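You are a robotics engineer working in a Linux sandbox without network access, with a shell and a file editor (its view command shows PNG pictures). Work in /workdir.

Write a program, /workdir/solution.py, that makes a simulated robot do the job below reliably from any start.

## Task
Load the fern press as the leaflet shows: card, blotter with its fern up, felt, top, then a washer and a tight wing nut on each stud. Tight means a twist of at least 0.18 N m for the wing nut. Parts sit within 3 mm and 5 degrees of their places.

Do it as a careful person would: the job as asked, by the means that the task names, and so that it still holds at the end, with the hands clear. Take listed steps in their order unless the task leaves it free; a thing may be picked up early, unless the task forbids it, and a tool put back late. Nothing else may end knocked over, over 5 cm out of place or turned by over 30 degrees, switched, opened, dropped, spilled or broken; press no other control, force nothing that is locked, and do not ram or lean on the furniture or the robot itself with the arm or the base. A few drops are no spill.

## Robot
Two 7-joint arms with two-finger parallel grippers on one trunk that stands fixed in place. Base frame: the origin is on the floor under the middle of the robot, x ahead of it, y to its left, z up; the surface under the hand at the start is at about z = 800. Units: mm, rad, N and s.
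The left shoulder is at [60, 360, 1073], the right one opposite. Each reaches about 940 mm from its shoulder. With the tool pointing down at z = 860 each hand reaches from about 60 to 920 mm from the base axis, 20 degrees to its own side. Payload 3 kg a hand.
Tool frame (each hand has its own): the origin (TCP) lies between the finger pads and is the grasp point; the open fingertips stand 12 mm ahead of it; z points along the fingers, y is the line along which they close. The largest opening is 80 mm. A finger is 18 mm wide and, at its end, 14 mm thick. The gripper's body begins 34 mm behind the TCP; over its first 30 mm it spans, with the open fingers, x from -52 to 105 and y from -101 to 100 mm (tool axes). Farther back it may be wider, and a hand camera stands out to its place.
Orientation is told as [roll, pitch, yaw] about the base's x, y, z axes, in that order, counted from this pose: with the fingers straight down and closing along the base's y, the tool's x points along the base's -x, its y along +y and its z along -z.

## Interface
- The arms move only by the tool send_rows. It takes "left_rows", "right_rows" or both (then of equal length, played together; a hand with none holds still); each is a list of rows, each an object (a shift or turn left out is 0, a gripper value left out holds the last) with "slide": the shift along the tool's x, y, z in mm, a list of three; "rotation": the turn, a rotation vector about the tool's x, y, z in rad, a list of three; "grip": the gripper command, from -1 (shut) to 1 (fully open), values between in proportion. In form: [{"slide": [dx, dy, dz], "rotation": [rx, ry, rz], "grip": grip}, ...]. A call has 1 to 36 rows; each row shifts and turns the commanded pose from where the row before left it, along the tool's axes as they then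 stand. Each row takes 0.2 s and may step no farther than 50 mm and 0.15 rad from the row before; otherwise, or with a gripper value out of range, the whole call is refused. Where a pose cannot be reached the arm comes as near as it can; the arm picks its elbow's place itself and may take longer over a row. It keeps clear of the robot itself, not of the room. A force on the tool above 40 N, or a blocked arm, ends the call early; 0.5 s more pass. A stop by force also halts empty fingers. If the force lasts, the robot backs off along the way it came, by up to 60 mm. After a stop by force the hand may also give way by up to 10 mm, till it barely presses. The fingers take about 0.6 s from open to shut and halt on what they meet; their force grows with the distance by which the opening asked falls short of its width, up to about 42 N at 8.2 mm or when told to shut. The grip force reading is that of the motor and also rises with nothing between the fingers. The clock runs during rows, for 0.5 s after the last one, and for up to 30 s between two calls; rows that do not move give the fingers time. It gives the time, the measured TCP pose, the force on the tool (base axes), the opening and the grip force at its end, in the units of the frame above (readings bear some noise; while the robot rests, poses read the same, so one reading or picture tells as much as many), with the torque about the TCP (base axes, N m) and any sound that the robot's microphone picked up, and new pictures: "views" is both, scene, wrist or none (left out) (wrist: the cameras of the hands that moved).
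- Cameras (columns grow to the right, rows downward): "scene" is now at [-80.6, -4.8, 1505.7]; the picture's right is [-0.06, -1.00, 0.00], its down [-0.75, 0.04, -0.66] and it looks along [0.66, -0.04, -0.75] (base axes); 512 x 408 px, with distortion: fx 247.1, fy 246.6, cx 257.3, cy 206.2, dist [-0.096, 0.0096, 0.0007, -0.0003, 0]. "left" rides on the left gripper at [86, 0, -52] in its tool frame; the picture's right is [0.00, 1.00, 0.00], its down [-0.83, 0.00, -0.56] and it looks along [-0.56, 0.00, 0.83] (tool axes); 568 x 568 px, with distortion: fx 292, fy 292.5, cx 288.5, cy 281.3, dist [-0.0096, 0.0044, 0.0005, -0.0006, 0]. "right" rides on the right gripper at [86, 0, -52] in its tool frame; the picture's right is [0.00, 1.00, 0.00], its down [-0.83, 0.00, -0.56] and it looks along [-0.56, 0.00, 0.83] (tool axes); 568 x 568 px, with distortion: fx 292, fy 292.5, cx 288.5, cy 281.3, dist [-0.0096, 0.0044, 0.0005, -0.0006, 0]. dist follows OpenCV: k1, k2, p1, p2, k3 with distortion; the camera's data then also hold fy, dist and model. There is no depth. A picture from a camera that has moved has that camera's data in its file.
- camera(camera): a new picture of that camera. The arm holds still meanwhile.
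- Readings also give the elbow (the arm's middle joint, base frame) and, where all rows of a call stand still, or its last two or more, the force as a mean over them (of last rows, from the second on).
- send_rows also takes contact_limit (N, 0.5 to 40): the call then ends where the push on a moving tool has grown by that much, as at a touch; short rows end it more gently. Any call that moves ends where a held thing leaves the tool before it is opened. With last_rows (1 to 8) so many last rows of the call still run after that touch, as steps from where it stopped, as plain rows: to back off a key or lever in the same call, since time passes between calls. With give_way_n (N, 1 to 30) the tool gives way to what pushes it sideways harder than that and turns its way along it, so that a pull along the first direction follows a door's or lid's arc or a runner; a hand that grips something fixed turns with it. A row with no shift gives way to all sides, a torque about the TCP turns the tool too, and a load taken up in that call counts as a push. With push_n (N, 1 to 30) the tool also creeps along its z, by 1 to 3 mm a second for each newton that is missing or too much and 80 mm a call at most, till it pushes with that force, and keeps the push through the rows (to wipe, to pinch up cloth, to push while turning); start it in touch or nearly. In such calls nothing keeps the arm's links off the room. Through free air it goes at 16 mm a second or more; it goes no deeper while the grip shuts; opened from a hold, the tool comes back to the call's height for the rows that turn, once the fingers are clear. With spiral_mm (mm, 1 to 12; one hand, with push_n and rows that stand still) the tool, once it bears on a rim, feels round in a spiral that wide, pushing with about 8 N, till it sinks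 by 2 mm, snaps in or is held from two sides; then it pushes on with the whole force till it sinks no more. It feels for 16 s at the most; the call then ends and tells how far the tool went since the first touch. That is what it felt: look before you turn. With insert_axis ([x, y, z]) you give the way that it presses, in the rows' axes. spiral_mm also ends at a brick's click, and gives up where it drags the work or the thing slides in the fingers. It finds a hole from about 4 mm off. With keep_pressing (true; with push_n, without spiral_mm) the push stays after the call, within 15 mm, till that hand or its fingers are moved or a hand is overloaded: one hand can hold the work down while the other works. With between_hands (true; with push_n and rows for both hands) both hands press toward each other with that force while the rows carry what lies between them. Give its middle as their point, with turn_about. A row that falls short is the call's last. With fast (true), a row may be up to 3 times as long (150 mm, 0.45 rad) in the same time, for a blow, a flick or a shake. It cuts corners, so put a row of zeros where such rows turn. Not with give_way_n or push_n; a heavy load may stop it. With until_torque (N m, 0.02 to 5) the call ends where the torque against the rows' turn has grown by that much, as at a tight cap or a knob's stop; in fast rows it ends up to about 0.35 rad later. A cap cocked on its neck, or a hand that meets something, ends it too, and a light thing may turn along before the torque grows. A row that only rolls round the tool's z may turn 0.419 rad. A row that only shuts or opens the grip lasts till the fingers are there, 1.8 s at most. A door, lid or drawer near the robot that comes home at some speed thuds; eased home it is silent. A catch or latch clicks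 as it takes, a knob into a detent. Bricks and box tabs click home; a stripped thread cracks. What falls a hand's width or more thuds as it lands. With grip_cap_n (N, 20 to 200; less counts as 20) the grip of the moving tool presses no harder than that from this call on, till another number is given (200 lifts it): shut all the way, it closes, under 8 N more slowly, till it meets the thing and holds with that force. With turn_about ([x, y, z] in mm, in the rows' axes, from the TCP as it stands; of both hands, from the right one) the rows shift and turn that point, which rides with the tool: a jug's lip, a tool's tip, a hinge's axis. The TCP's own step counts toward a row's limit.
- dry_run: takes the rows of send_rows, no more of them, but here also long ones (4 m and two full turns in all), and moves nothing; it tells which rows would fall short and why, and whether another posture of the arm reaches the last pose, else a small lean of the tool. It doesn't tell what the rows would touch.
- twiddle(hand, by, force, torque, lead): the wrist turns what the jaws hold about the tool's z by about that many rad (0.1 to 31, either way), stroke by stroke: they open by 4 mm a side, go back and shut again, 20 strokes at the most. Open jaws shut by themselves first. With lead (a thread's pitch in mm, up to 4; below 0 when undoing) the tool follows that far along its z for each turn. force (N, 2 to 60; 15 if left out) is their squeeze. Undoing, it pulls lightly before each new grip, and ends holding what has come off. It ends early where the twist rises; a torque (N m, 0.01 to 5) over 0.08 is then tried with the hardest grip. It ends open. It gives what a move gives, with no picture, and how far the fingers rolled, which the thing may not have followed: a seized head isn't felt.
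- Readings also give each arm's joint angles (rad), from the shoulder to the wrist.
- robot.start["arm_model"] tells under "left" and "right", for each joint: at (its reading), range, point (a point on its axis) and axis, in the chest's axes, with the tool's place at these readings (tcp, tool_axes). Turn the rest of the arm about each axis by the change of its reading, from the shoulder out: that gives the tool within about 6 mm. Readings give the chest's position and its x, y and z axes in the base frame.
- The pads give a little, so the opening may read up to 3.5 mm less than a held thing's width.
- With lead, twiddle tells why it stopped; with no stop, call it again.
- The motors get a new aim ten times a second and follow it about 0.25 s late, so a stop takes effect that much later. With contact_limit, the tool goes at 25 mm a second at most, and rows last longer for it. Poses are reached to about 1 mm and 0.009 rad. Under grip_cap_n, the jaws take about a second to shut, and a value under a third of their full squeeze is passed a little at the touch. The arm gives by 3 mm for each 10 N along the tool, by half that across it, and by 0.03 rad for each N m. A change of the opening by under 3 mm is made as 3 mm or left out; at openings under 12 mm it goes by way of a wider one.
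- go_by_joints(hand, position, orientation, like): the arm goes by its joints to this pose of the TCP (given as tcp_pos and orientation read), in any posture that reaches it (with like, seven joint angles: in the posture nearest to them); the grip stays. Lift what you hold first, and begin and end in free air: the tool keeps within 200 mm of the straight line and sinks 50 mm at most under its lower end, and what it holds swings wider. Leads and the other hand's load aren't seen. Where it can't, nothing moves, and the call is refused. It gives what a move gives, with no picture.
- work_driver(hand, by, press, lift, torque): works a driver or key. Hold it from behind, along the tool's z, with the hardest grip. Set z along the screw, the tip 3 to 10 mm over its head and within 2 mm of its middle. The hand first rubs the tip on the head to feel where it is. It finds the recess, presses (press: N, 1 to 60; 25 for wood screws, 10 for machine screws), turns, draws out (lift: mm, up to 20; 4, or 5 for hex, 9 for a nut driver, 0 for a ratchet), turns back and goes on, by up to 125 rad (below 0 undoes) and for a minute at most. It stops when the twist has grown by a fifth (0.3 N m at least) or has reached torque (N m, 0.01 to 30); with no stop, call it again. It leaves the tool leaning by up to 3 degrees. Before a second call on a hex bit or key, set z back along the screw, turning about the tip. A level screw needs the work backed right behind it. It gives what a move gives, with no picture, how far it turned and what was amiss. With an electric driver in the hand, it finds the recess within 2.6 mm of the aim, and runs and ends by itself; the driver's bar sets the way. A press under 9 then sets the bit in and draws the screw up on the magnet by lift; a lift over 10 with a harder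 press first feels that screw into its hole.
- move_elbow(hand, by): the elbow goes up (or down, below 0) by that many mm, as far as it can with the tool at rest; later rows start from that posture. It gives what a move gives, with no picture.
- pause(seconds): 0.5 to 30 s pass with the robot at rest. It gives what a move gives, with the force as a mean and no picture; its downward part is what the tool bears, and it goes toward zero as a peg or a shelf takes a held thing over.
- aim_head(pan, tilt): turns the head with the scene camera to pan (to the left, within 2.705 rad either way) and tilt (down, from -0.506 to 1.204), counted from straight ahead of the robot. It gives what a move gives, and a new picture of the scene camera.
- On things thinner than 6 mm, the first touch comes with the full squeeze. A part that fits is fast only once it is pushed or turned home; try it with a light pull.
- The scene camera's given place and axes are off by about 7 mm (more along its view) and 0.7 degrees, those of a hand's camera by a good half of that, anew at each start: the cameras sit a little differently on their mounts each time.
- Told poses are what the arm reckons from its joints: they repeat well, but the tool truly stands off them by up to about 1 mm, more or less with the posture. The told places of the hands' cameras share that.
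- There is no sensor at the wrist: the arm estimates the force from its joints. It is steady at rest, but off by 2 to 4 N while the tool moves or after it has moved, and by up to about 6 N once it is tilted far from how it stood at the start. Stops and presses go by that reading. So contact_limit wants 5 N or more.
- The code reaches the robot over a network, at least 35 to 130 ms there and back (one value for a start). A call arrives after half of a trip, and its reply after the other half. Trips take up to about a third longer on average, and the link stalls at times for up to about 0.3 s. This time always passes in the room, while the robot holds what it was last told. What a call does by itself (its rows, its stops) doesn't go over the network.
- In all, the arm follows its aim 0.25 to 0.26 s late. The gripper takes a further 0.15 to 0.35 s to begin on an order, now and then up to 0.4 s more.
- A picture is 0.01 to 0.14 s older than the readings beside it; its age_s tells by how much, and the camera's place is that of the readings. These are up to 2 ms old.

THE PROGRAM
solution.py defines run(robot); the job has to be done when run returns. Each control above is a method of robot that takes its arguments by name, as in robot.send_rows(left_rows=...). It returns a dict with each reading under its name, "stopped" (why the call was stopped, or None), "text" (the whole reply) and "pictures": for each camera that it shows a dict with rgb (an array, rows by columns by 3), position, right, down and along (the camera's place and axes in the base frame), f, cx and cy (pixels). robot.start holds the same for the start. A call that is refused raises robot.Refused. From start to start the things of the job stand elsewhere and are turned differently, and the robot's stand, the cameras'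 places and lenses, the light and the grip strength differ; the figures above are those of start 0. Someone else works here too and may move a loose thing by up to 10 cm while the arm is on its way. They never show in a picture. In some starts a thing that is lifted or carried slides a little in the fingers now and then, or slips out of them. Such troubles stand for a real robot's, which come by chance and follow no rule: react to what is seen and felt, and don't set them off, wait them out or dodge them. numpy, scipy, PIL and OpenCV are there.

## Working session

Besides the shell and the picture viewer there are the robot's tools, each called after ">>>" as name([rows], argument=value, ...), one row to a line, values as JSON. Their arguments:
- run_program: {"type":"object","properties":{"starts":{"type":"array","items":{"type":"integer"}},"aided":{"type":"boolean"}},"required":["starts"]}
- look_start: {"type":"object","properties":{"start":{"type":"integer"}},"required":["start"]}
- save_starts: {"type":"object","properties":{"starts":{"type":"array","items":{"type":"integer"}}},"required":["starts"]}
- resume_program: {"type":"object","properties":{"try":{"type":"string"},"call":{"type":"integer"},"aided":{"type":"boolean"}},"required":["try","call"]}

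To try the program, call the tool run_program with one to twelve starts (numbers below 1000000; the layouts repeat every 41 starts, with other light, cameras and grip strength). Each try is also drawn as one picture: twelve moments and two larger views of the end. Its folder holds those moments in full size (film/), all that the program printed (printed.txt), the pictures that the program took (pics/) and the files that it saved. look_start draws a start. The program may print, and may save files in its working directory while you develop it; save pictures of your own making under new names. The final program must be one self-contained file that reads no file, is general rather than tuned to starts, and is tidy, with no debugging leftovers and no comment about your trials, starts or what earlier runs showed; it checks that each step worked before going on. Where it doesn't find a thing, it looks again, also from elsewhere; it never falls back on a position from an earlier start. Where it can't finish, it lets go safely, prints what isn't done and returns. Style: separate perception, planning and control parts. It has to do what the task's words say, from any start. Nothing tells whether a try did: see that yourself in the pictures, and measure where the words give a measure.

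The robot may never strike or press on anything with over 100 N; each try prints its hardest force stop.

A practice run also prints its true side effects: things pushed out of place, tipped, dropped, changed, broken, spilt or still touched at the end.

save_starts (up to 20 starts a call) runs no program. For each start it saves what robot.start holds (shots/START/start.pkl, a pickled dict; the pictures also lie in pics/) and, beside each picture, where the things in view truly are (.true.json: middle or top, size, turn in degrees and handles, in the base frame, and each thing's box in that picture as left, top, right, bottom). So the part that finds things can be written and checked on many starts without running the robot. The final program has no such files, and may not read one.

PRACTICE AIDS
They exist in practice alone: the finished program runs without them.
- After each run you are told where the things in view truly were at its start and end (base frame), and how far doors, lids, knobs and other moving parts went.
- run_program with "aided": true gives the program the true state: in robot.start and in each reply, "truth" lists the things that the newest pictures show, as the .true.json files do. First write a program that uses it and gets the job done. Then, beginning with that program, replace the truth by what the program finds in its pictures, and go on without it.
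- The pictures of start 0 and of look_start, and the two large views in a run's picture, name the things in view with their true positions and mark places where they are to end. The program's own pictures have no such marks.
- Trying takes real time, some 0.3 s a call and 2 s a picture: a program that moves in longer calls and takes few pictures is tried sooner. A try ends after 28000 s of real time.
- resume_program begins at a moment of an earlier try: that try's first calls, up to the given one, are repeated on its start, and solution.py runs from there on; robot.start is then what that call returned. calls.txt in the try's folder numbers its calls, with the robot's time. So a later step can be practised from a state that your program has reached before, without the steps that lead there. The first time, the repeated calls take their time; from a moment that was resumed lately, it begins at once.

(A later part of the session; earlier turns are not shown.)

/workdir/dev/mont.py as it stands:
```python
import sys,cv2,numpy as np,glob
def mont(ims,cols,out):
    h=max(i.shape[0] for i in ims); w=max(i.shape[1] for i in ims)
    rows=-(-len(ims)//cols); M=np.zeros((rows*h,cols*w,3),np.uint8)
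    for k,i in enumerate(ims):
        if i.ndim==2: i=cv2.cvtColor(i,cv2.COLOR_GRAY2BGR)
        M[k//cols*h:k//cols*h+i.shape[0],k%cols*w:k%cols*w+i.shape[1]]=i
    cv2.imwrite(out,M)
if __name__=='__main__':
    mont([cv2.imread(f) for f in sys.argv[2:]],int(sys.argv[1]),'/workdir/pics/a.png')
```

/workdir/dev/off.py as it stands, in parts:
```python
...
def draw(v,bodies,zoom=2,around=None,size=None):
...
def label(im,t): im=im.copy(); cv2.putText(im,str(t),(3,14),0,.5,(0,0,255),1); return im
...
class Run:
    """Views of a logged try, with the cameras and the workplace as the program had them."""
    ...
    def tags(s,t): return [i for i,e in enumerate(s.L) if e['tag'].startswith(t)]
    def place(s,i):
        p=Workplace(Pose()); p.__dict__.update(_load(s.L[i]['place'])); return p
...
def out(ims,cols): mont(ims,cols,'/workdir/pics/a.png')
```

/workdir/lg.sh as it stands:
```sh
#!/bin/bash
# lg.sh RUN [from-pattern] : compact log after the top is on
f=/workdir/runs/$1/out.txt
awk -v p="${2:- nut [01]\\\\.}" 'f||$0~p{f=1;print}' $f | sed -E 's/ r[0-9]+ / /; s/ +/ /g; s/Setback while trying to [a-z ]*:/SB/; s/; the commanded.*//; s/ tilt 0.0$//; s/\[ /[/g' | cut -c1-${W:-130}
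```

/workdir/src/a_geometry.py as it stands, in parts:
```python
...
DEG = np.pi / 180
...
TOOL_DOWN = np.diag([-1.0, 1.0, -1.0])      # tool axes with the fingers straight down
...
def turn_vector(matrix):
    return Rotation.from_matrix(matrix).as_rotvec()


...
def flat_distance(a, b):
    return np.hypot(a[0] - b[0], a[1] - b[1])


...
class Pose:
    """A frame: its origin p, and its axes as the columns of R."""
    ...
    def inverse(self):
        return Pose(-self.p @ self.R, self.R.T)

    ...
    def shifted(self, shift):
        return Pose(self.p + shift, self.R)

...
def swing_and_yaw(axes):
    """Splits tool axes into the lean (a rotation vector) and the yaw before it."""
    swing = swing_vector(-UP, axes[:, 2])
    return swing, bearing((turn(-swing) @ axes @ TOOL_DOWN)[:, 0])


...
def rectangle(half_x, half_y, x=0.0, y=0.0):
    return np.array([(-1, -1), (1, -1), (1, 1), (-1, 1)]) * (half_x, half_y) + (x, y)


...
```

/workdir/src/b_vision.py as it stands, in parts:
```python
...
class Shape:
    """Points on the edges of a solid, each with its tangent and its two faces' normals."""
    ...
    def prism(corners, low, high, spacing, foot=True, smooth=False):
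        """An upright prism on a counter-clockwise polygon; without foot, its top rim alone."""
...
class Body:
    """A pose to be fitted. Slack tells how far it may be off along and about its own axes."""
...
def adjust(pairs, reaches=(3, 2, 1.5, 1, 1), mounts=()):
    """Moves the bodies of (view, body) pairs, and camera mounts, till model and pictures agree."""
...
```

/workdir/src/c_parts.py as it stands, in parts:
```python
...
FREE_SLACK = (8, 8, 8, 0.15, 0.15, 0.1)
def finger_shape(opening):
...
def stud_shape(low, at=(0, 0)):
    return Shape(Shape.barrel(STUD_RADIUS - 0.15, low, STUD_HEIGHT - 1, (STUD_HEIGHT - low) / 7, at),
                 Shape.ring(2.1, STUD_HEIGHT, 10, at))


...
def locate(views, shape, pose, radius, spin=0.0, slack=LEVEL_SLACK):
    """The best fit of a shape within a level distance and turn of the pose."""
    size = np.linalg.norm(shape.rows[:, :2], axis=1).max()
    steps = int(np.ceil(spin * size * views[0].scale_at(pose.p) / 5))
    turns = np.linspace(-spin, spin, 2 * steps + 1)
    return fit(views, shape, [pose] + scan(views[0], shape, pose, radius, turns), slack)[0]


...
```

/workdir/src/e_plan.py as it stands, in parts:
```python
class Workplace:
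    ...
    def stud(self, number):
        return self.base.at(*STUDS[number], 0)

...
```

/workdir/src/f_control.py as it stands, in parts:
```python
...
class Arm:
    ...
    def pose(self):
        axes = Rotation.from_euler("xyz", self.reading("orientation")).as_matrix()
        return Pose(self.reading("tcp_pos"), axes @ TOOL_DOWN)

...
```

```bash
cd /workdir; for s in 276; do echo == $s; ./lg.sh 028_start$s | grep -v "press base\|stroke\|washer" | head -100; done
```

```text
== 276
256s #149 [40] nut 0.67 [-99.7 259.9 -0.2] tilt 1 roll -1
262s #155 [43] nut 0.52 [-51.9 128.1 5.3] tilt 80 roll 8
286s #169 [49] nut 0.59 [-150.6 -185.3 10.8] tilt 144 roll -27
292s #175 [52] nut 0.69 [-94.5 -221. 7.1] tilt 90 roll -1
323s #198 [63] nut 0.08 [32.7 -400.6 -20.1] tilt 28 roll -27
347s #218 [69] stud 0.88 [585.1 -159.4 810.2] yaw -0.2
347s #218 [69] held 0.69 slid 0.1 tilt 1
353s #223 on stud [-0.5 -0.1 -0.5] [-0.1 0.6 -1.1]
360s #231 on stud [1. 0.9 0.2] [-0.5 -0.4 -0.4]
369s #241 on stud [-0.9 0.2 -9.3] [-1. -0.3 0.3]
398s #264 [76] stud 0.82 [465.2 -159.5 810.1] yaw -0.2
398s #264 [76] held 0.92 slid 0.3 tilt 0
406s #272 on stud [-0.4 0.2 -9.3] [-0.3 0.6 0. ]
433s #291 SB stopped in row 3 (left hand): the held thing left the tool
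522s #340 [96] stud 0.58 [583. -37.3 810.2] yaw 0.9
522s #340 [96] held 0.79 slid 3.9 tilt 2
529s #346 on stud [0.5 0.3 -3.5] [0.8 -1.3 0. ]
533s #350 on stud [0.1 0.7 -3.6] [-0.8 -0.4 1. ]
537s #354 on stud [-0.8 -0. -3.7] [0.9 -1.3 0.8]
543s #359 on stud [-0.2 -0.8 -3.8] [1.6 -2. 2. ]
548s #364 on stud [0.8 -0.6 -3.9] [1. -0.8 1. ]
552s #367 on stud [-0.8 1.2 -4. ] [0.5 -1. 1.4]
561s #377 on stud [-0.9 -0.2 -3.8] [0.4 -0.3 1.6]
566s #382 on stud [0.6 -1.4 -3.9] [-1.1 0.4 1.2]
572s #388 on stud [1.4 0.7 -4. ] [-0.1 0.4 0.8]
573s #389 SB the hole did not go over the stud
643s #427 [106] stud 0.47 [584.7 -37.8 810.7] yaw 0.5
643s #427 [106] held 0.77 slid 4.0 tilt 2
651s #435 on stud [0.1 -0. -3.1] [-1.4 -0.1 2.5]
654s #438 on stud [0.5 0.7 -3.1] [-1.1 0.9 2.3]
662s #446 on stud [-0.4 -0.3 -2.9] [1. -0.3 1.2]
667s #450 on stud [0. -1.2 -3.2] [0.3 -1.4 -0.3]
672s #455 on stud [1. 0.2 -9.2] [0.9 -0.2 0.7]
785s #512 [126] stud 0.59 [462.8 -38.6 810.2] yaw 0.7
785s #512 [126] held 0.82 slid 2.3 tilt 0
792s #519 on stud [0.2 -0.5 -9.4] [1.2 -0.2 1.3]
810s #529 [130] nut 0.12 [-18.8 56.1 47.5] tilt 93 roll 70
839s #544 [136] nut 0.56 [-128.6 285.8 6.3] tilt 86 roll -23
847s #550 [139] nut 0.62 [-105.4 -238.1 0.4] tilt 6 roll 4
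863s #562 [142] stud 0.50 [580.5 -36.7 809.8] yaw 0.7
863s #562 [142] held 0.76 slid 1.9 tilt 1
867s #565 on stud [0. 0.1 -0.7] [0. 0.3 2.5]
876s #575 on stud [0.1 1. -0.6] [-0.6 -0.9 1.3]
881s #580 on stud [-0.7 0.4 -0.6] [0.4 0.5 0.9]
886s #585 on stud [-0.4 -0.8 -0.6] [0.2 1.7 0.7]
894s #594 on stud [0.5 0.1 -0.8] [0.4 -0.2 1.4]
898s #597 on stud [-0.2 0.7 -0.8] [-0.9 -0.7 1.5]
906s #607 on stud [-1.5 -0.1 -0.6] [0. -1.2 1. ]
910s #610 on stud [0.4 -1.2 -0.6] [-0.6 -0.3 0.9]
915s #615 on stud [1. 0. -0.8] [0.1 -0.5 1.7]
916s #616 SB the hole did not go over the stud
935s #629 [146] nut 0.65 [-105.9 -238. 0.1] tilt 6 roll 5
941s #635 [149] nut 0.54 [-172.3 -179.5 -9. ] tilt 7 roll -4
941s #635 SB the nut is not where it was looked for
957s #649 [156] nut 0.68 [-73.6 78.3 6.7] tilt 90 roll 20
963s #655 [159] nut 0.67 [-73.3 78.4 6.5] tilt 89 roll -20
978s #664 [160] nut in hand 0.43 op 14.8/14.0 lean -9 -> -133
992s #675 [163] nut 0.62 [-90. 170.9 6.8] tilt 90 roll -19
1006s #682 [164] nut in hand 0.47 op 14.8/14.0 lean 137 -> 67
1021s #693 [167] nut 0.53 [-78.2 160.6 7.7] tilt 96 roll 14
1021s #693 SB the nut is not where it was looked for
1032s #701 [171] nut 0.57 [-78.1 161.1 6.1] tilt 87 roll -23
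1038s #707 [174] nut 0.60 [-78.3 160.7 5.7] tilt 87 roll -27
1052s #714 [175] nut in hand 0.47 op 14.8/14.0 lean -2 -> 61
1065s #725 [178] nut 0.58 [-77.8 161.2 8.1] tilt 96 roll -20
1076s #732 [179] nut in hand 0.60 op 32.0/34.0 lean 96 -> 89
1088s #735 !! probe<set_down ['stopped in row 10 (left hand): the held thing left the tool
1099s #743 [182] nut 0.50 [40.7 37.5 43.4] tilt 5 roll 2
1099s #743 SB the nut is not where it was looked for
1108s #751 [186] nut 0.57 [40.2 37.6 42.8] tilt 1 roll 0
1114s #757 [189] nut 0.49 [40.6 38.3 43. ] tilt 3 roll 3
1114s #757 SB the nut is not where it was looked for
1121s #765 [193] nut 0.50 [40.5 37.9 43.3] tilt 1 roll 1
1134s #777 [199] nut 0.33 [41.1 37.6 44.4] tilt 6 roll 2
1165s #792 [205] nut 0.48 [-171.5 -181.2 -7.7] tilt 14 roll -3
1171s #798 [208] nut 0.66 [-172.2 -179.2 -8. ] tilt 2 roll 0
1177s #804 [211] nut 0.51 [-167.8 -180.2 -0.4] tilt 113 roll -66
1177s #804 SB the nut is not where it was looked for
1187s #812 [215] nut 0.49 [40.7 37.9 43.5] tilt 1 roll 1
1212s #826 [221] nut 0.48 [40.7 37.4 43.1] tilt 1 roll 1
1241s #841 [227] nut 0.47 [-168.6 -177.6 -3.3] tilt 95 roll -72
1247s #847 [230] nut 0.65 [-172. -179.5 -8.4] tilt 4 roll -1
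1253s #853 [233] nut 0.67 [-172.3 -179.4 -8.1] tilt 2 roll 1
1269s #864 [236] stud 0.53 [583. -37.7 810.3] yaw 0.9
1269s #864 [236] held 0.75 slid 2.1 tilt 1
1277s #871 on stud [0.2 0.6 -8. ] [-1. 4.1 4.3]
1295s #884 [239] nut 0.61 [-105.6 -238.2 0.6] tilt 7 roll 6
1312s #897 [242] stud 0.61 [463.4 -39. 811.3] yaw 0.9
1312s #897 [242] held 0.76 slid 1.5 tilt 1
1317s #901 on stud [-0.1 0.1 -0.9] [0. 1.3 2.4]
1320s #904 on stud [0.1 0.5 -0.9] [-0.2 0.9 2.2]
1326s #911 on stud [-0.4 -0.1 -1.2] [0.3 0.4 1. ]
1331s #916 on stud [-0.6 -1.1 -1.3] [-0.8 -0.1 1. ]
1338s #923 on stud [0.9 -0.2 -8.8] [-0.6 -0.8 0.5]
1357s #936 [245] nut 0.00 [-108.1 256.7 -0.1] tilt 36 roll -36
1357s #936 SB the nut is not where it was looked for
1367s #944 [249] nut 0.49 [40.5 37.3 43.1] tilt 4 roll 2
1386s #957 [255] nut 0.50 [40.5 37.3 43.4] tilt 2 roll 1
1420s #979 [265] nut 0.10 [27.8 -401.9 -7.6] tilt 131 roll -48
1440s #994 [272] nut 0.00 [-72.7 -3.9 -1.8] tilt 32 roll -31
```

```bash
cd /workdir; cat > dev/w2.py <<'E'
from off import *
ims=[]
for s,i in ((276,96),(276,69),(114,95),(125,202),(276,186),(364,72)):
    r=Run(f'028_start{s}'); v=r[i]
    ims.append(label(v.e['pic']['rgb'][...,::-1],f'{s} {i} {v.e["cam"]}'))
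    print(s,v.camera.mount.pose.p,turn_vector(v.camera.mount.pose.R)/DEG,v.focus,v.centre,v.distortion,v.camera.gains)
out(ims,3)
E
python3 dev/w2.py
```

```text
276 [-0.27 -1.48 -0.68] [ 0.1   0.32 -0.15] [292.  292.5] [288.5 281.3] [-0.01  0.    0.   -0.    0.  ] [1.   1.   1.01]
276 [ 0.56 -3.95  0.76] [-0.3  -0.01  0.14] [292.  292.5] [288.5 281.3] [-0.01  0.    0.   -0.    0.  ] [1.   1.   1.01]
114 [ 1.63 -0.14  8.76] [-0.46 -0.2  -0.24] [292.  292.5] [288.5 281.3] [-0.01  0.    0.   -0.    0.  ] [0.99 1.   1.06]
125 [ 2.58  1.29 -3.8 ] [-0.09 -0.27  0.17] [292.  292.5] [288.5 281.3] [-0.01  0.    0.   -0.    0.  ] [1.08 1.   0.97]
276 [-0.27 -1.48 -0.68] [ 0.1   0.32 -0.15] [292.  292.5] [288.5 281.3] [-0.01  0.    0.   -0.    0.  ] [1.   1.   1.01]
364 [-0.06 -4.06 -4.83] [-0.26 -0.21 -0.25] [292.  292.5] [288.5 281.3] [-0.01  0.    0.   -0.    0.  ] [1.03 1.   1.03]
```

View /workdir/pics/a.png

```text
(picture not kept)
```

```bash
cd /workdir; cat > dev/w3.py <<'E'
from off import *
for s in (80,114,125,180,245,276,320,364,373,420,470,517):
    r=Run(f'028_start{s}')
    T=r.tags('pinpoint_stud')
    for h in ('right','left'):
        idx=[i for i in T if r.L[i]['cam']==h][:6]
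        if not idx: continue
        cam=r[idx[0]].camera; m0=cam.mount.pose; pairs=[]; studs=[]; before=[]
        for k in range(0,len(idx),3):
            vs=[r[i] for i in idx[k:k+3]][::-1]
            for v in vs: v.camera=cam
            p=r.place(idx[k]); n=min(range(4),key=lambda n:flat_distance(p.stud(n).p,vs[0].tool.p))
            b=locate(vs,stud_shape(p.stack_height+5),p.stud(n),8,0,(3,3,2,0,0,0)); studs.append(b); before.append((b.match,b.pose.p))
            top=Body(Shape.prism(rectangle(74.8,74.8),0,p.stack_height,8,foot=False),p.base.shifted(b.pose.p-p.stud(n).p),FREE_SLACK)
            adjust([(v,top) for v in vs],(6,4,3,2))
            pairs+=[(v,x) for v in vs for x in (b,top)]+[(v,Body(finger_shape(v.opening),v.tool,(0.1,0.1,0.1,0,0,0),True)) for v in vs]
        adjust(pairs,(3,2.5,2,1.5,1.5,1,1,1),[cam.mount]); m=cam.mount.pose
        print(s,h[0],'d',(m.p-m0.p).round(1),((turn_vector(m.R)-turn_vector(m0.R))/DEG).round(2),[f'{a:.2f}>{b.match:.2f} {(b.pose.p-q).round(1)}' for (a,q),b in zip(before,studs)])
E
python3 dev/w3.py
```

```text
80 r d [-0.  -0.7 -0.5] [-0.14 -0.02  0.07] ['0.88>0.91 [ 0.1  0.1 -0.4]', '0.85>0.85 [ 0.1  0.  -0.5]']
114 r d [-0.5 -0.4 -0. ] [-0.17  0.14 -0.07] ['0.82>0.83 [ 0.2  0.1 -0.1]', '0.83>0.80 [ 0.1  0.1 -0.2]']
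114 l d [-0.6  0.1 -0.5] [ 0.08  0.   -0.41] ['0.53>0.50 [-0.4 -0.2  0.1]', '0.50>0.67 [-0.1 -0.7 -0.1]']
125 r d [-0.7 -0.6  0. ] [-0.12  0.24 -0.29] ['0.94>0.86 [ 0.1  0.  -0.4]', '0.97>0.94 [ 0.   0.  -0.5]']
125 l d [ 0.1 -0.   0.2] [ 0.   -0.22  0.08] ['0.55>0.86 [ 0.4 -0.4 -0.1]', '0.58>0.80 [0.4 0.1 0.1]']
180 r d [-0.4 -0.3 -0.7] [-0.1   0.07 -0.12] ['0.89>0.89 [ 0.2 -0.   0.1]', '0.86>0.86 [ 0.2 -0.1  0.1]']
245 r d [ 0.6  0.1 -0.3] [-0.06 -0.23  0.37] ['0.97>0.98 [ 0.  -0.   0.3]', '0.92>0.92 [ 0.  -0.   0.3]']
245 l d [-0.4  0.1 -0.1] [-0.13  0.03  0.14] ['0.79>0.85 [-0.3  0.1  0.7]']
276 r d [ 0.4 -0.   0.2] [ 0.04 -0.06  0.04] ['0.88>0.97 [-0.1  0.2 -0.2]', '0.82>0.83 [-0.1  0.1 -0.2]']
276 l d [-0.3 -0.2 -0.6] [ 0.04 -0.17 -0.13] ['0.58>0.53 [ 0.  -0.9 -0.5]', '0.45>0.73 [ 0.3 -0.4 -0.5]']
320 r d [-0.4 -0.3 -0.4] [-0.09 -0.   -0.09] ['0.74>0.94 [ 0.4 -0.2  0.2]', '0.74>0.95 [0.6 0.5 0.4]']
320 l d [1.  0.4 0.2] [-0.11 -0.42  0.39] ['0.91>0.92 [0.  0.  0.7]']
364 r d [-0.4 -0.  -0.1] [0.02 0.01 0.07] ['0.80>0.89 [ 0.3 -0.2  0. ]', '0.79>0.85 [-0.  -0.1  0. ]']
364 l d [-0.6  1.  -2. ] [ 0.79  0.09 -0.03] ['0.62>0.71 [-0.3 -0.1 -0.5]']
373 r d [ 0.6 -0.3  0.1] [-0.04 -0.21  0.23] ['0.91>0.92 [-0.1 -0.  -0.4]', '0.83>0.85 [-0.1  0.  -0.4]']
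373 l d [ 0.2 -0.7 -0.7] [-0.19 -0.02 -0.1 ] ['0.98>0.95 [ 0.1 -0.  -0.1]', '0.79>0.88 [ 0.2  0.2 -0.1]']
420 r d [ 0.8 -0.4 -0.5] [-0.11 -0.14  0.1 ] ['0.64>0.98 [-0.4  0.1 -0.2]', '0.56>0.76 [-0.4 -0.3  0. ]']
420 l d [-0.  -0.3 -0.3] [-0.03 -0.05 -0.06] ['0.95>0.98 [-0.1 -0.  -0.2]', '0.82>0.91 [-0.1 -0.  -0.3]']
470 r d [ 0.2 -0.4 -0.3] [-0.03 -0.06  0.05] ['0.71>0.83 [-0.1  0.2 -0.5]', '0.80>0.82 [-0.   0.4 -0.7]']
470 l d [-0.4  0.2  0.8] [ 0.05 -0.01 -0.08] ['0.67>0.95 [-0.  -0.3 -0.2]', '0.55>0.85 [-0.1 -0.3 -0. ]']
517 r d [ 0.  -0.1 -0.3] [-0.09  0.03  0.06] ['0.97>0.95 [-0.1  0.   0.2]', '0.88>0.89 [-0.1  0.   0.2]']
517 l d [-0.4  0.6  0.1] [0.34 0.33 0.13] ['0.64>0.73 [-0. -0.  0.]']
```

```bash
cd /workdir; cat > dev/w4.py <<'E'
from off import *
ims=[]
for s,last in ((276,96),(276,142),(114,88),(114,95)):
    r=Run(f'028_start{s}'); vs=[r[i] for i in (last,last-1,last-2)]; p=r.place(last)
    n=min(range(4),key=lambda n:flat_distance(p.stud(n).p,vs[0].tool.p)); sh=stud_shape(p.stack_height+5)
    b=locate(vs,sh,p.stud(n),5,0,(3,3,2,0,0,0))
    for v in vs:
        one=locate([v],sh,b.pose,3,0,(3,3,0,0,0,0)); h=v.e['cam']
        print(s,'%.2f %.2f'%(b.match,one.match),'tool-frame miss',(one.pose.p-b.pose.p)@v.tool.R,'base',(one.pose.p-b.pose.p)[:2],'age',v.e['pic']['age_s'],np.round(v.e['read'][h+'_joint angles'],2))
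        f=Body(finger_shape(v.opening),v.tool,in_front=True)
        ims.append(draw(v,[b,f],3,b.pose((0,0,66)),(420,420)))
out(ims,6)
E
python3 dev/w4.py
```

```text
276 0.58 0.91 tool-frame miss [ 0.13 -0.1  -0.  ] base [-0.13 -0.1 ] age 0.044 [-1.58 -0.94  2.01  1.73  0.95  1.12  0.13]
276 0.58 0.95 tool-frame miss [-0.78  1.43  0.  ] base [ 1.44 -0.76] age 0.051 [-1.71 -0.78  2.22  1.75  0.73  1.   -1.34]
276 0.58 0.91 tool-frame miss [ 0.8   1.57 -0.  ] base [ 0.83 -1.55] age 0.025 [-1.9  -0.64  2.47  1.78  0.49  0.9  -2.77]
276 0.50 0.91 tool-frame miss [ 1.14 -0.15 -0.  ] base [-1.14 -0.15] age 0.046 [ 0.87  0.54 -0.25  1.78  0.17  0.83  0.55]
276 0.50 0.86 tool-frame miss [-2.    3.45 -0.01] base [ 3.46 -1.98] age 0.02 [ 0.65  0.53 -0.    1.78  0.    0.83 -0.92]
276 0.50 0.95 tool-frame miss [ 0.59  1.56 -0.  ] base [ 0.61 -1.55] age 0.05 [ 0.4   0.55  0.28  1.78 -0.19  0.84 -2.36]
114 0.53 0.95 tool-frame miss [0.06 0.13 0.  ] base [-0.06  0.13] age 0.109 [-1.42 -0.84  1.93  2.    0.94  1.02  0.04]
114 0.53 1.00 tool-frame miss [-0.94  1.46  0.  ] base [ 1.46 -0.95] age 0.099 [-1.57 -0.62  2.15  2.03  0.69  0.87 -1.39]
114 0.53 0.86 tool-frame miss [0.09 1.88 0.  ] base [ 0.08 -1.88] age 0.099 [-1.8  -0.47  2.41  2.05  0.45  0.78 -2.81]
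114 0.58 0.95 tool-frame miss [ 2.75 -0.11 -0.01] base [-2.75 -0.12] age 0.117 [-0.93 -1.12  1.63  2.3   1.25  1.24 -0.02]
114 0.58 1.00 tool-frame miss [-0.06 -0.   -0.  ] base [-0.   -0.06] age 0.107 [-0.94 -0.92  1.69  2.31  1.12  1.07 -1.53]
114 0.58 0.68 tool-frame miss [0.42 1.66 0.01] base [ 0.43 -1.66] age 0.117 [-0.99 -0.65  1.78  2.34  0.9   0.86 -2.98]
```

View /workdir/pics/a.png

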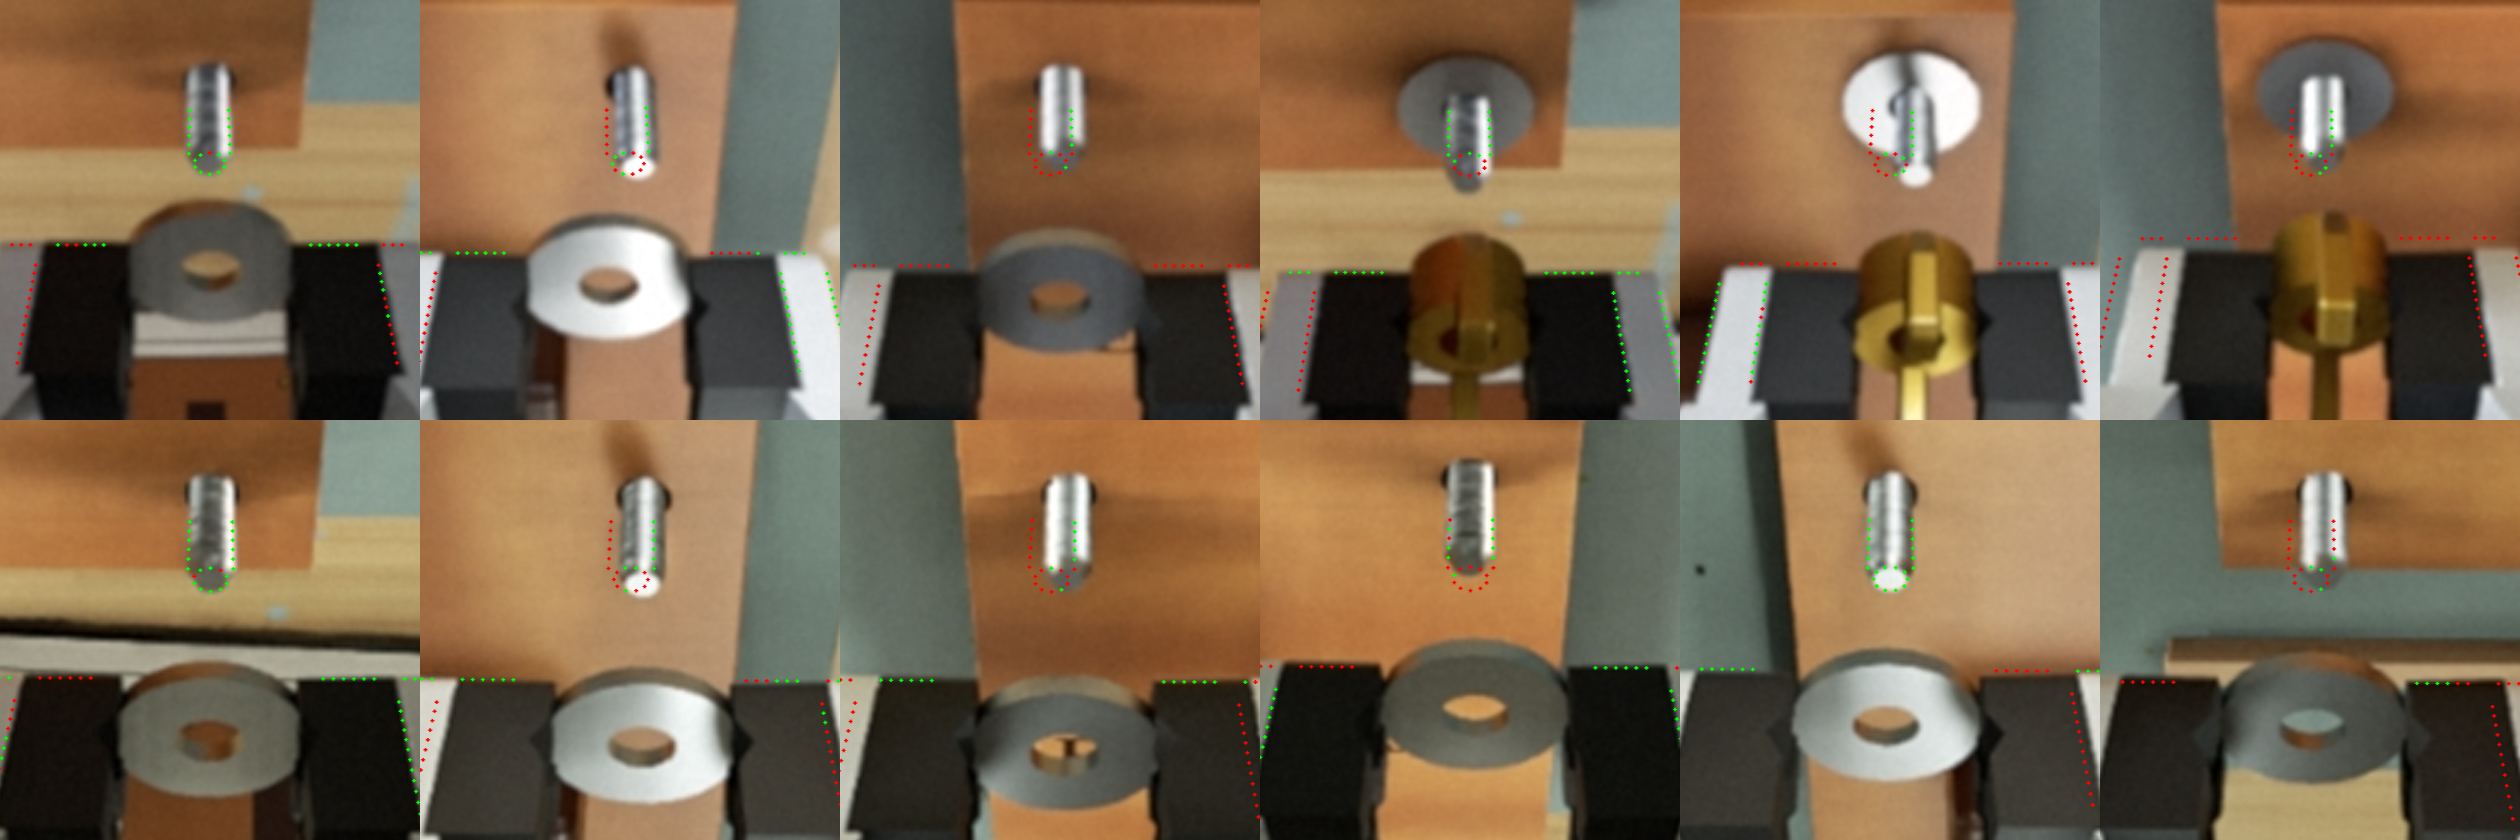

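```bash
cd /workdir; cat > dev/w5.py <<'E'
from off import *
for s,rg in ((276,[94,95,96,140,141,142,67,68,69]),(114,[86,87,88,93,94,95])):
    r=Run(f'028_start{s}')
    for i in rg:
        v=r[i]; c=v.tool.inverse()@v.told
        print(s,i,v.e['cam'],c.p,turn_vector(c.R)/DEG,'tcp',v.tool.p,'op',v.opening,'swing',swing_and_yaw(v.tool.R)[0][:2]/DEG, v.e['read']['clock'])
print({k:v for k,v in r.L[95]['pic'].items() if k!='png'}); print(r.L[95]['read'])
E
python3 dev/w5.py
```

```text
276 94 left [ 85.87   0.16 -52.54] [-26.86 -26.76  87.  ] tcp [580.2 -37.6 898.5] op 17.6 swing [ 0.12 -0.17] 518.4
276 95 left [ 86.2   -0.44 -52.47] [-26.74 -26.8   87.05] tcp [580.2 -37.7 898.4] op 17.6 swing [-0.11 -0.  ] 520.4
276 96 left [ 87.21  -0.22 -52.4 ] [-26.82 -26.8   87.05] tcp [581.  -37.8 899. ] op 17.6 swing [0.11 0.  ] 522.5
276 140 left [ 85.09   0.76 -52.77] [-26.83 -26.83  87.24] tcp [583.7 -37.8 898.7] op 13.0 swing [-0.    0.11] 859.2
276 141 left [ 85.8   -0.71 -52.6 ] [-26.81 -26.76  87.14] tcp [583.9 -37.5 899.4] op 13.0 swing [-0.    0.11] 861.2
276 142 left [ 87.2   -0.24 -52.67] [-26.81 -26.81  86.98] tcp [583.5 -37.5 898.7] op 13.0 swing [ 0.   -0.11] 863.2
276 67 right [ 86.6    0.47 -51.93] [-26.84 -26.76  87.12] tcp [ 584.9 -160.5  898.9] op 17.6 swing [-0.23  0.11] 343.3
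276 68 right [ 86.05   0.24 -51.89] [-26.86 -26.79  87.06] tcp [ 585.1 -160.4  898.5] op 17.6 swing [ 0.06 -0.12] 345.3
276 69 right [ 86.26  -0.41 -52.14] [-26.82 -26.73  87.04] tcp [ 584.7 -160.6  898.6] op 17.6 swing [-0.   -0.17] 347.3
114 86 left [ 86.31   0.89 -52.46] [-26.78 -26.85  87.07] tcp [535.2  10.4 898.8] op 17.8 swing [-0.   -0.23] 486.7
114 87 left [ 85.8    0.5  -52.47] [-26.78 -26.9   87.15] tcp [535.5  10.7 898.6] op 17.8 swing [-0.11 -0.11] 488.8
114 88 left [ 86.2   -0.38 -52.4 ] [-26.75 -26.88  87.25] tcp [534.8  10.5 898.4] op 17.8 swing [ 0.11 -0.  ] 490.8
114 93 left [ 86.46   0.96 -52.27] [-26.77 -26.86  87.16] tcp [414.8  11.8 898.4] op 18.9 swing [-0.11 -0.29] 527.0
114 94 left [ 85.7    0.44 -52.8 ] [-26.7  -26.86  87.11] tcp [414.8  10.5 898. ] op 18.9 swing [-0.   -0.23] 529.0
114 95 left [ 86.3   -0.62 -52.47] [-26.71 -26.82  87.21] tcp [415.3  11.1 898.2] op 18.9 swing [ 0.11 -0.11] 531.0
{'position': array([328.9,  10.2, 950.5]), 'right': array([0., 1., 0.]), 'down': array([ 0.83, -0.  ,  0.56]), 'along': array([ 0.56,  0.  , -0.83]), 'f': 292.0, 'cx': 288.5, 'cy': 281.3, 'fy': 292.5, 'dist': array([-0.01,  0.  ,  0.  , -0.  ,  0.  ]), 'model': 'radial', 'age_s': 0.117}
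{'stopped': None, 'text': 'taken', 'clock': 531.0, 'left_tcp_pos': [415.3, 11.1, 898.2], 'left_orientation': [0.002, -0.002, 0.002], 'left_ft_force': [0.6, -0.5, -1.4], 'left_torque': [-0.01, -0.08, 0.06], 'left_opening': 18.9, 'left_gripper_force': 23.6, 'left_joint angles': [-0.929, -1.121, 1.627, 2.297, 1.255, 1.237, -0.016], 'left_elbow': [-46.2, 81.0, 1206.1], 'right_tcp_pos': [329.9, -640.3, 1128.8], 'right_orientation': [0.005, 0.0, 0.783], 'right_ft_force': [-0.6, -1.4, -0.5], 'right_torque': [0.1, -0.1, -0.12], 'right_opening': 50.0, 'right_gripper_force': 0.1, 'right_joint angles': [-1.34, -0.592, 0.454, 2.431, 0.258, 1.269, -1.82], 'right_elbow': [68.9, -240.0, 1377.0], 'chest position': [0.0, 0.0, 1073.2], 'chest axes': [[1.0, 0.0, 0.0], [0.0, 1.0, 0.0], [0.0, 0.0, 1.0]], 'head pan, tilt': [0.002, 0.85], "left joints allow a turn about the tool's z of": [4.189, -2.094], "right joints allow a turn about the tool's z of": [4.712, -2.094], 'taken': '', 'left_mean force': [-0.61, -0.2, 1.55], 'right_mean force': [-1.03, -1.01, -0.93], 'stopped in row 19 (left hand)': "the force on the tool changed by as much as was asked; the commanded pose now lies on the row's line, as far along as the tool got", 'stopped in row 6 (right hand)': "the force on the tool changed by as much as was asked; the commanded pose now lies on the row's line, as far along as the tool got", 'stopped in row 7 (left hand)': "the force on the tool changed by as much as was asked; the commanded pose now lies on the row's line, as far along as the tool got"}
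```

```bash
cd /workdir; cat > dev/w6.py <<'E'
from off import *
for s in (80,114,125,180,245,276,320,364,373,420,470,517):
    r=Run(f'028_start{s}')
    for h in ('left','right'):
        D=[];Q=[];Lc=[]
        for e in r.L:
            if e['cam']!=h: continue
            tool=Pose(e['read'][h+'_tcp_pos'],Rotation.from_euler('xyz',e['read'][h+'_orientation']).as_matrix()@TOOL_DOWN)
            p=e['pic']; R=np.c_[p['right'],p['down'],p['along']]
            D.append(p['position']-tool((86,0,-52))); Q.append(turn_vector(tool.R.T@R)/DEG); Lc.append(tool.R)
        D=np.array(D); A=np.vstack([np.c_[np.eye(3),R] for R in Lc]); x=np.linalg.lstsq(A[:,:5],D.ravel(),rcond=None)[0]
        print(s,h[0],len(D),'base',x[:3],'tool',x[3:],'res',(D.ravel()-A[:,:5]@x).reshape(-1,3).std(0),'rot',np.mean(Q,0),np.std(Q,0))
np.set_printoptions(precision=6); print(p['right'],p['down'],p['along'],p['position'])
E
python3 dev/w6.py
```

```text
80 l 75 base [-0.74  0.07  0.52] tool [0.38 0.02] res [0.16 0.21 0.2 ] rot [-26.81 -26.82  87.15] [0.05 0.06 0.05]
80 r 41 base [ 0.02  0.22 -0.04] tool [0.4  0.02] res [0.18 0.2  0.18] rot [-26.8  -26.84  87.14] [0.06 0.05 0.05]
114 l 97 base [ 0.2  -0.74  0.52] tool [0.36 0.02] res [0.16 0.21 0.21] rot [-26.78 -26.83  87.13] [0.05 0.04 0.04]
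114 r 50 base [-0.24  0.06 -0.07] tool [ 0.42 -0.02] res [0.16 0.18 0.16] rot [-26.78 -26.81  87.14] [0.04 0.05 0.04]
125 l 226 base [-0.   -0.66  0.47] tool [ 0.39 -0.  ] res [0.18 0.17 0.17] rot [-26.75 -26.82  87.05] [0.09 0.11 0.06]
125 r 86 base [-0.2   0.04 -0.08] tool [ 0.4  -0.02] res [0.17 0.16 0.19] rot [-26.84 -26.77  87.09] [0.11 0.09 0.05]
180 l 110 base [ 0.7  -0.27  0.51] tool [0.39 0.02] res [0.22 0.19 0.17] rot [-26.81 -26.81  87.1 ] [0.04 0.05 0.06]
180 r 222 base [-0.1  -0.18 -0.06] tool [ 0.4  -0.01] res [0.19 0.22 0.19] rot [-26.79 -26.82  87.12] [0.05 0.05 0.06]
245 l 165 base [ 0.69 -0.26 -0.19] tool [ 1.42 -0.02] res [0.2  0.21 0.16] rot [-26.77 -26.77  87.09] [0.08 0.06 0.06]
245 r 400 base [-0.14 -0.19 -0.06] tool [0.4  0.01] res [0.19 0.18 0.17] rot [-26.83 -26.82  87.09] [0.07 0.09 0.05]
276 l 505 base [-0.72 -0.33  0.54] tool [0.38 0.  ] res [0.18 0.18 0.17] rot [-26.8  -26.8   87.05] [0.04 0.04 0.05]
276 r 158 base [-0.07  0.17 -0.11] tool [ 0.41 -0.01] res [0.16 0.18 0.19] rot [-26.82 -26.78  87.06] [0.05 0.04 0.04]
320 l 96 base [0.65 0.2  0.46] tool [0.39 0.01] res [0.18 0.17 0.17] rot [-26.83 -26.79  87.1 ] [0.07 0.08 0.06]
320 r 67 base [ 0.   -0.17 -0.06] tool [ 0.41 -0.03] res [0.21 0.16 0.17] rot [-26.8  -26.83  87.09] [0.08 0.07 0.05]
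364 l 261 base [ 0.32 -0.46  0.42] tool [0.42 0.  ] res [0.19 0.19 0.17] rot [-26.83 -26.83  87.07] [0.07 0.08 0.05]
364 r 267 base [-0.16 -0.09 -0.05] tool [0.4  0.01] res [0.17 0.19 0.16] rot [-26.77 -26.8   87.08] [0.06 0.07 0.05]
373 l 89 base [-0.58  0.35  0.52] tool [0.38 0.06] res [0.18 0.2  0.2 ] rot [-26.85 -26.79  87.  ] [0.07 0.09 0.06]
373 r 97 base [ 0.11  0.16 -0.04] tool [ 0.37 -0.02] res [0.2  0.19 0.2 ] rot [-26.8 -26.8  87. ] [0.08 0.09 0.07]
420 l 108 base [-0.51 -0.35 -1.37] tool [-0.87 -0.01] res [0.24 0.23 0.21] rot [-26.81 -26.8   87.09] [0.05 0.06 0.07]
420 r 65 base [-0.07  0.07 -0.02] tool [ 0.42 -0.  ] res [0.23 0.27 0.23] rot [-26.8  -26.82  87.11] [0.05 0.05 0.08]
470 l 80 base [ 0.37 -0.64  0.52] tool [0.39 0.02] res [0.18 0.18 0.15] rot [-26.81 -26.83  87.09] [0.06 0.05 0.05]
470 r 76 base [-0.16 -0.12 -0.06] tool [ 0.42 -0.  ] res [0.17 0.15 0.17] rot [-26.79 -26.81  87.1 ] [0.05 0.06 0.05]
517 l 87 base [ 0.65 -0.08  0.46] tool [0.39 0.02] res [0.19 0.19 0.22] rot [-26.79 -26.79  87.06] [0.05 0.06 0.07]
517 r 41 base [-0.07 -0.16 -0.  ] tool [ 0.4  -0.04] res [0.21 0.19 0.24] rot [-26.8  -26.79  87.09] [0.04 0.07 0.06]
[ 0.003  -1.     -0.0006] [-0.8257 -0.0028  0.5642] [-0.5642 -0.0012 -0.8257] [701.1 -60.  957.1]
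```

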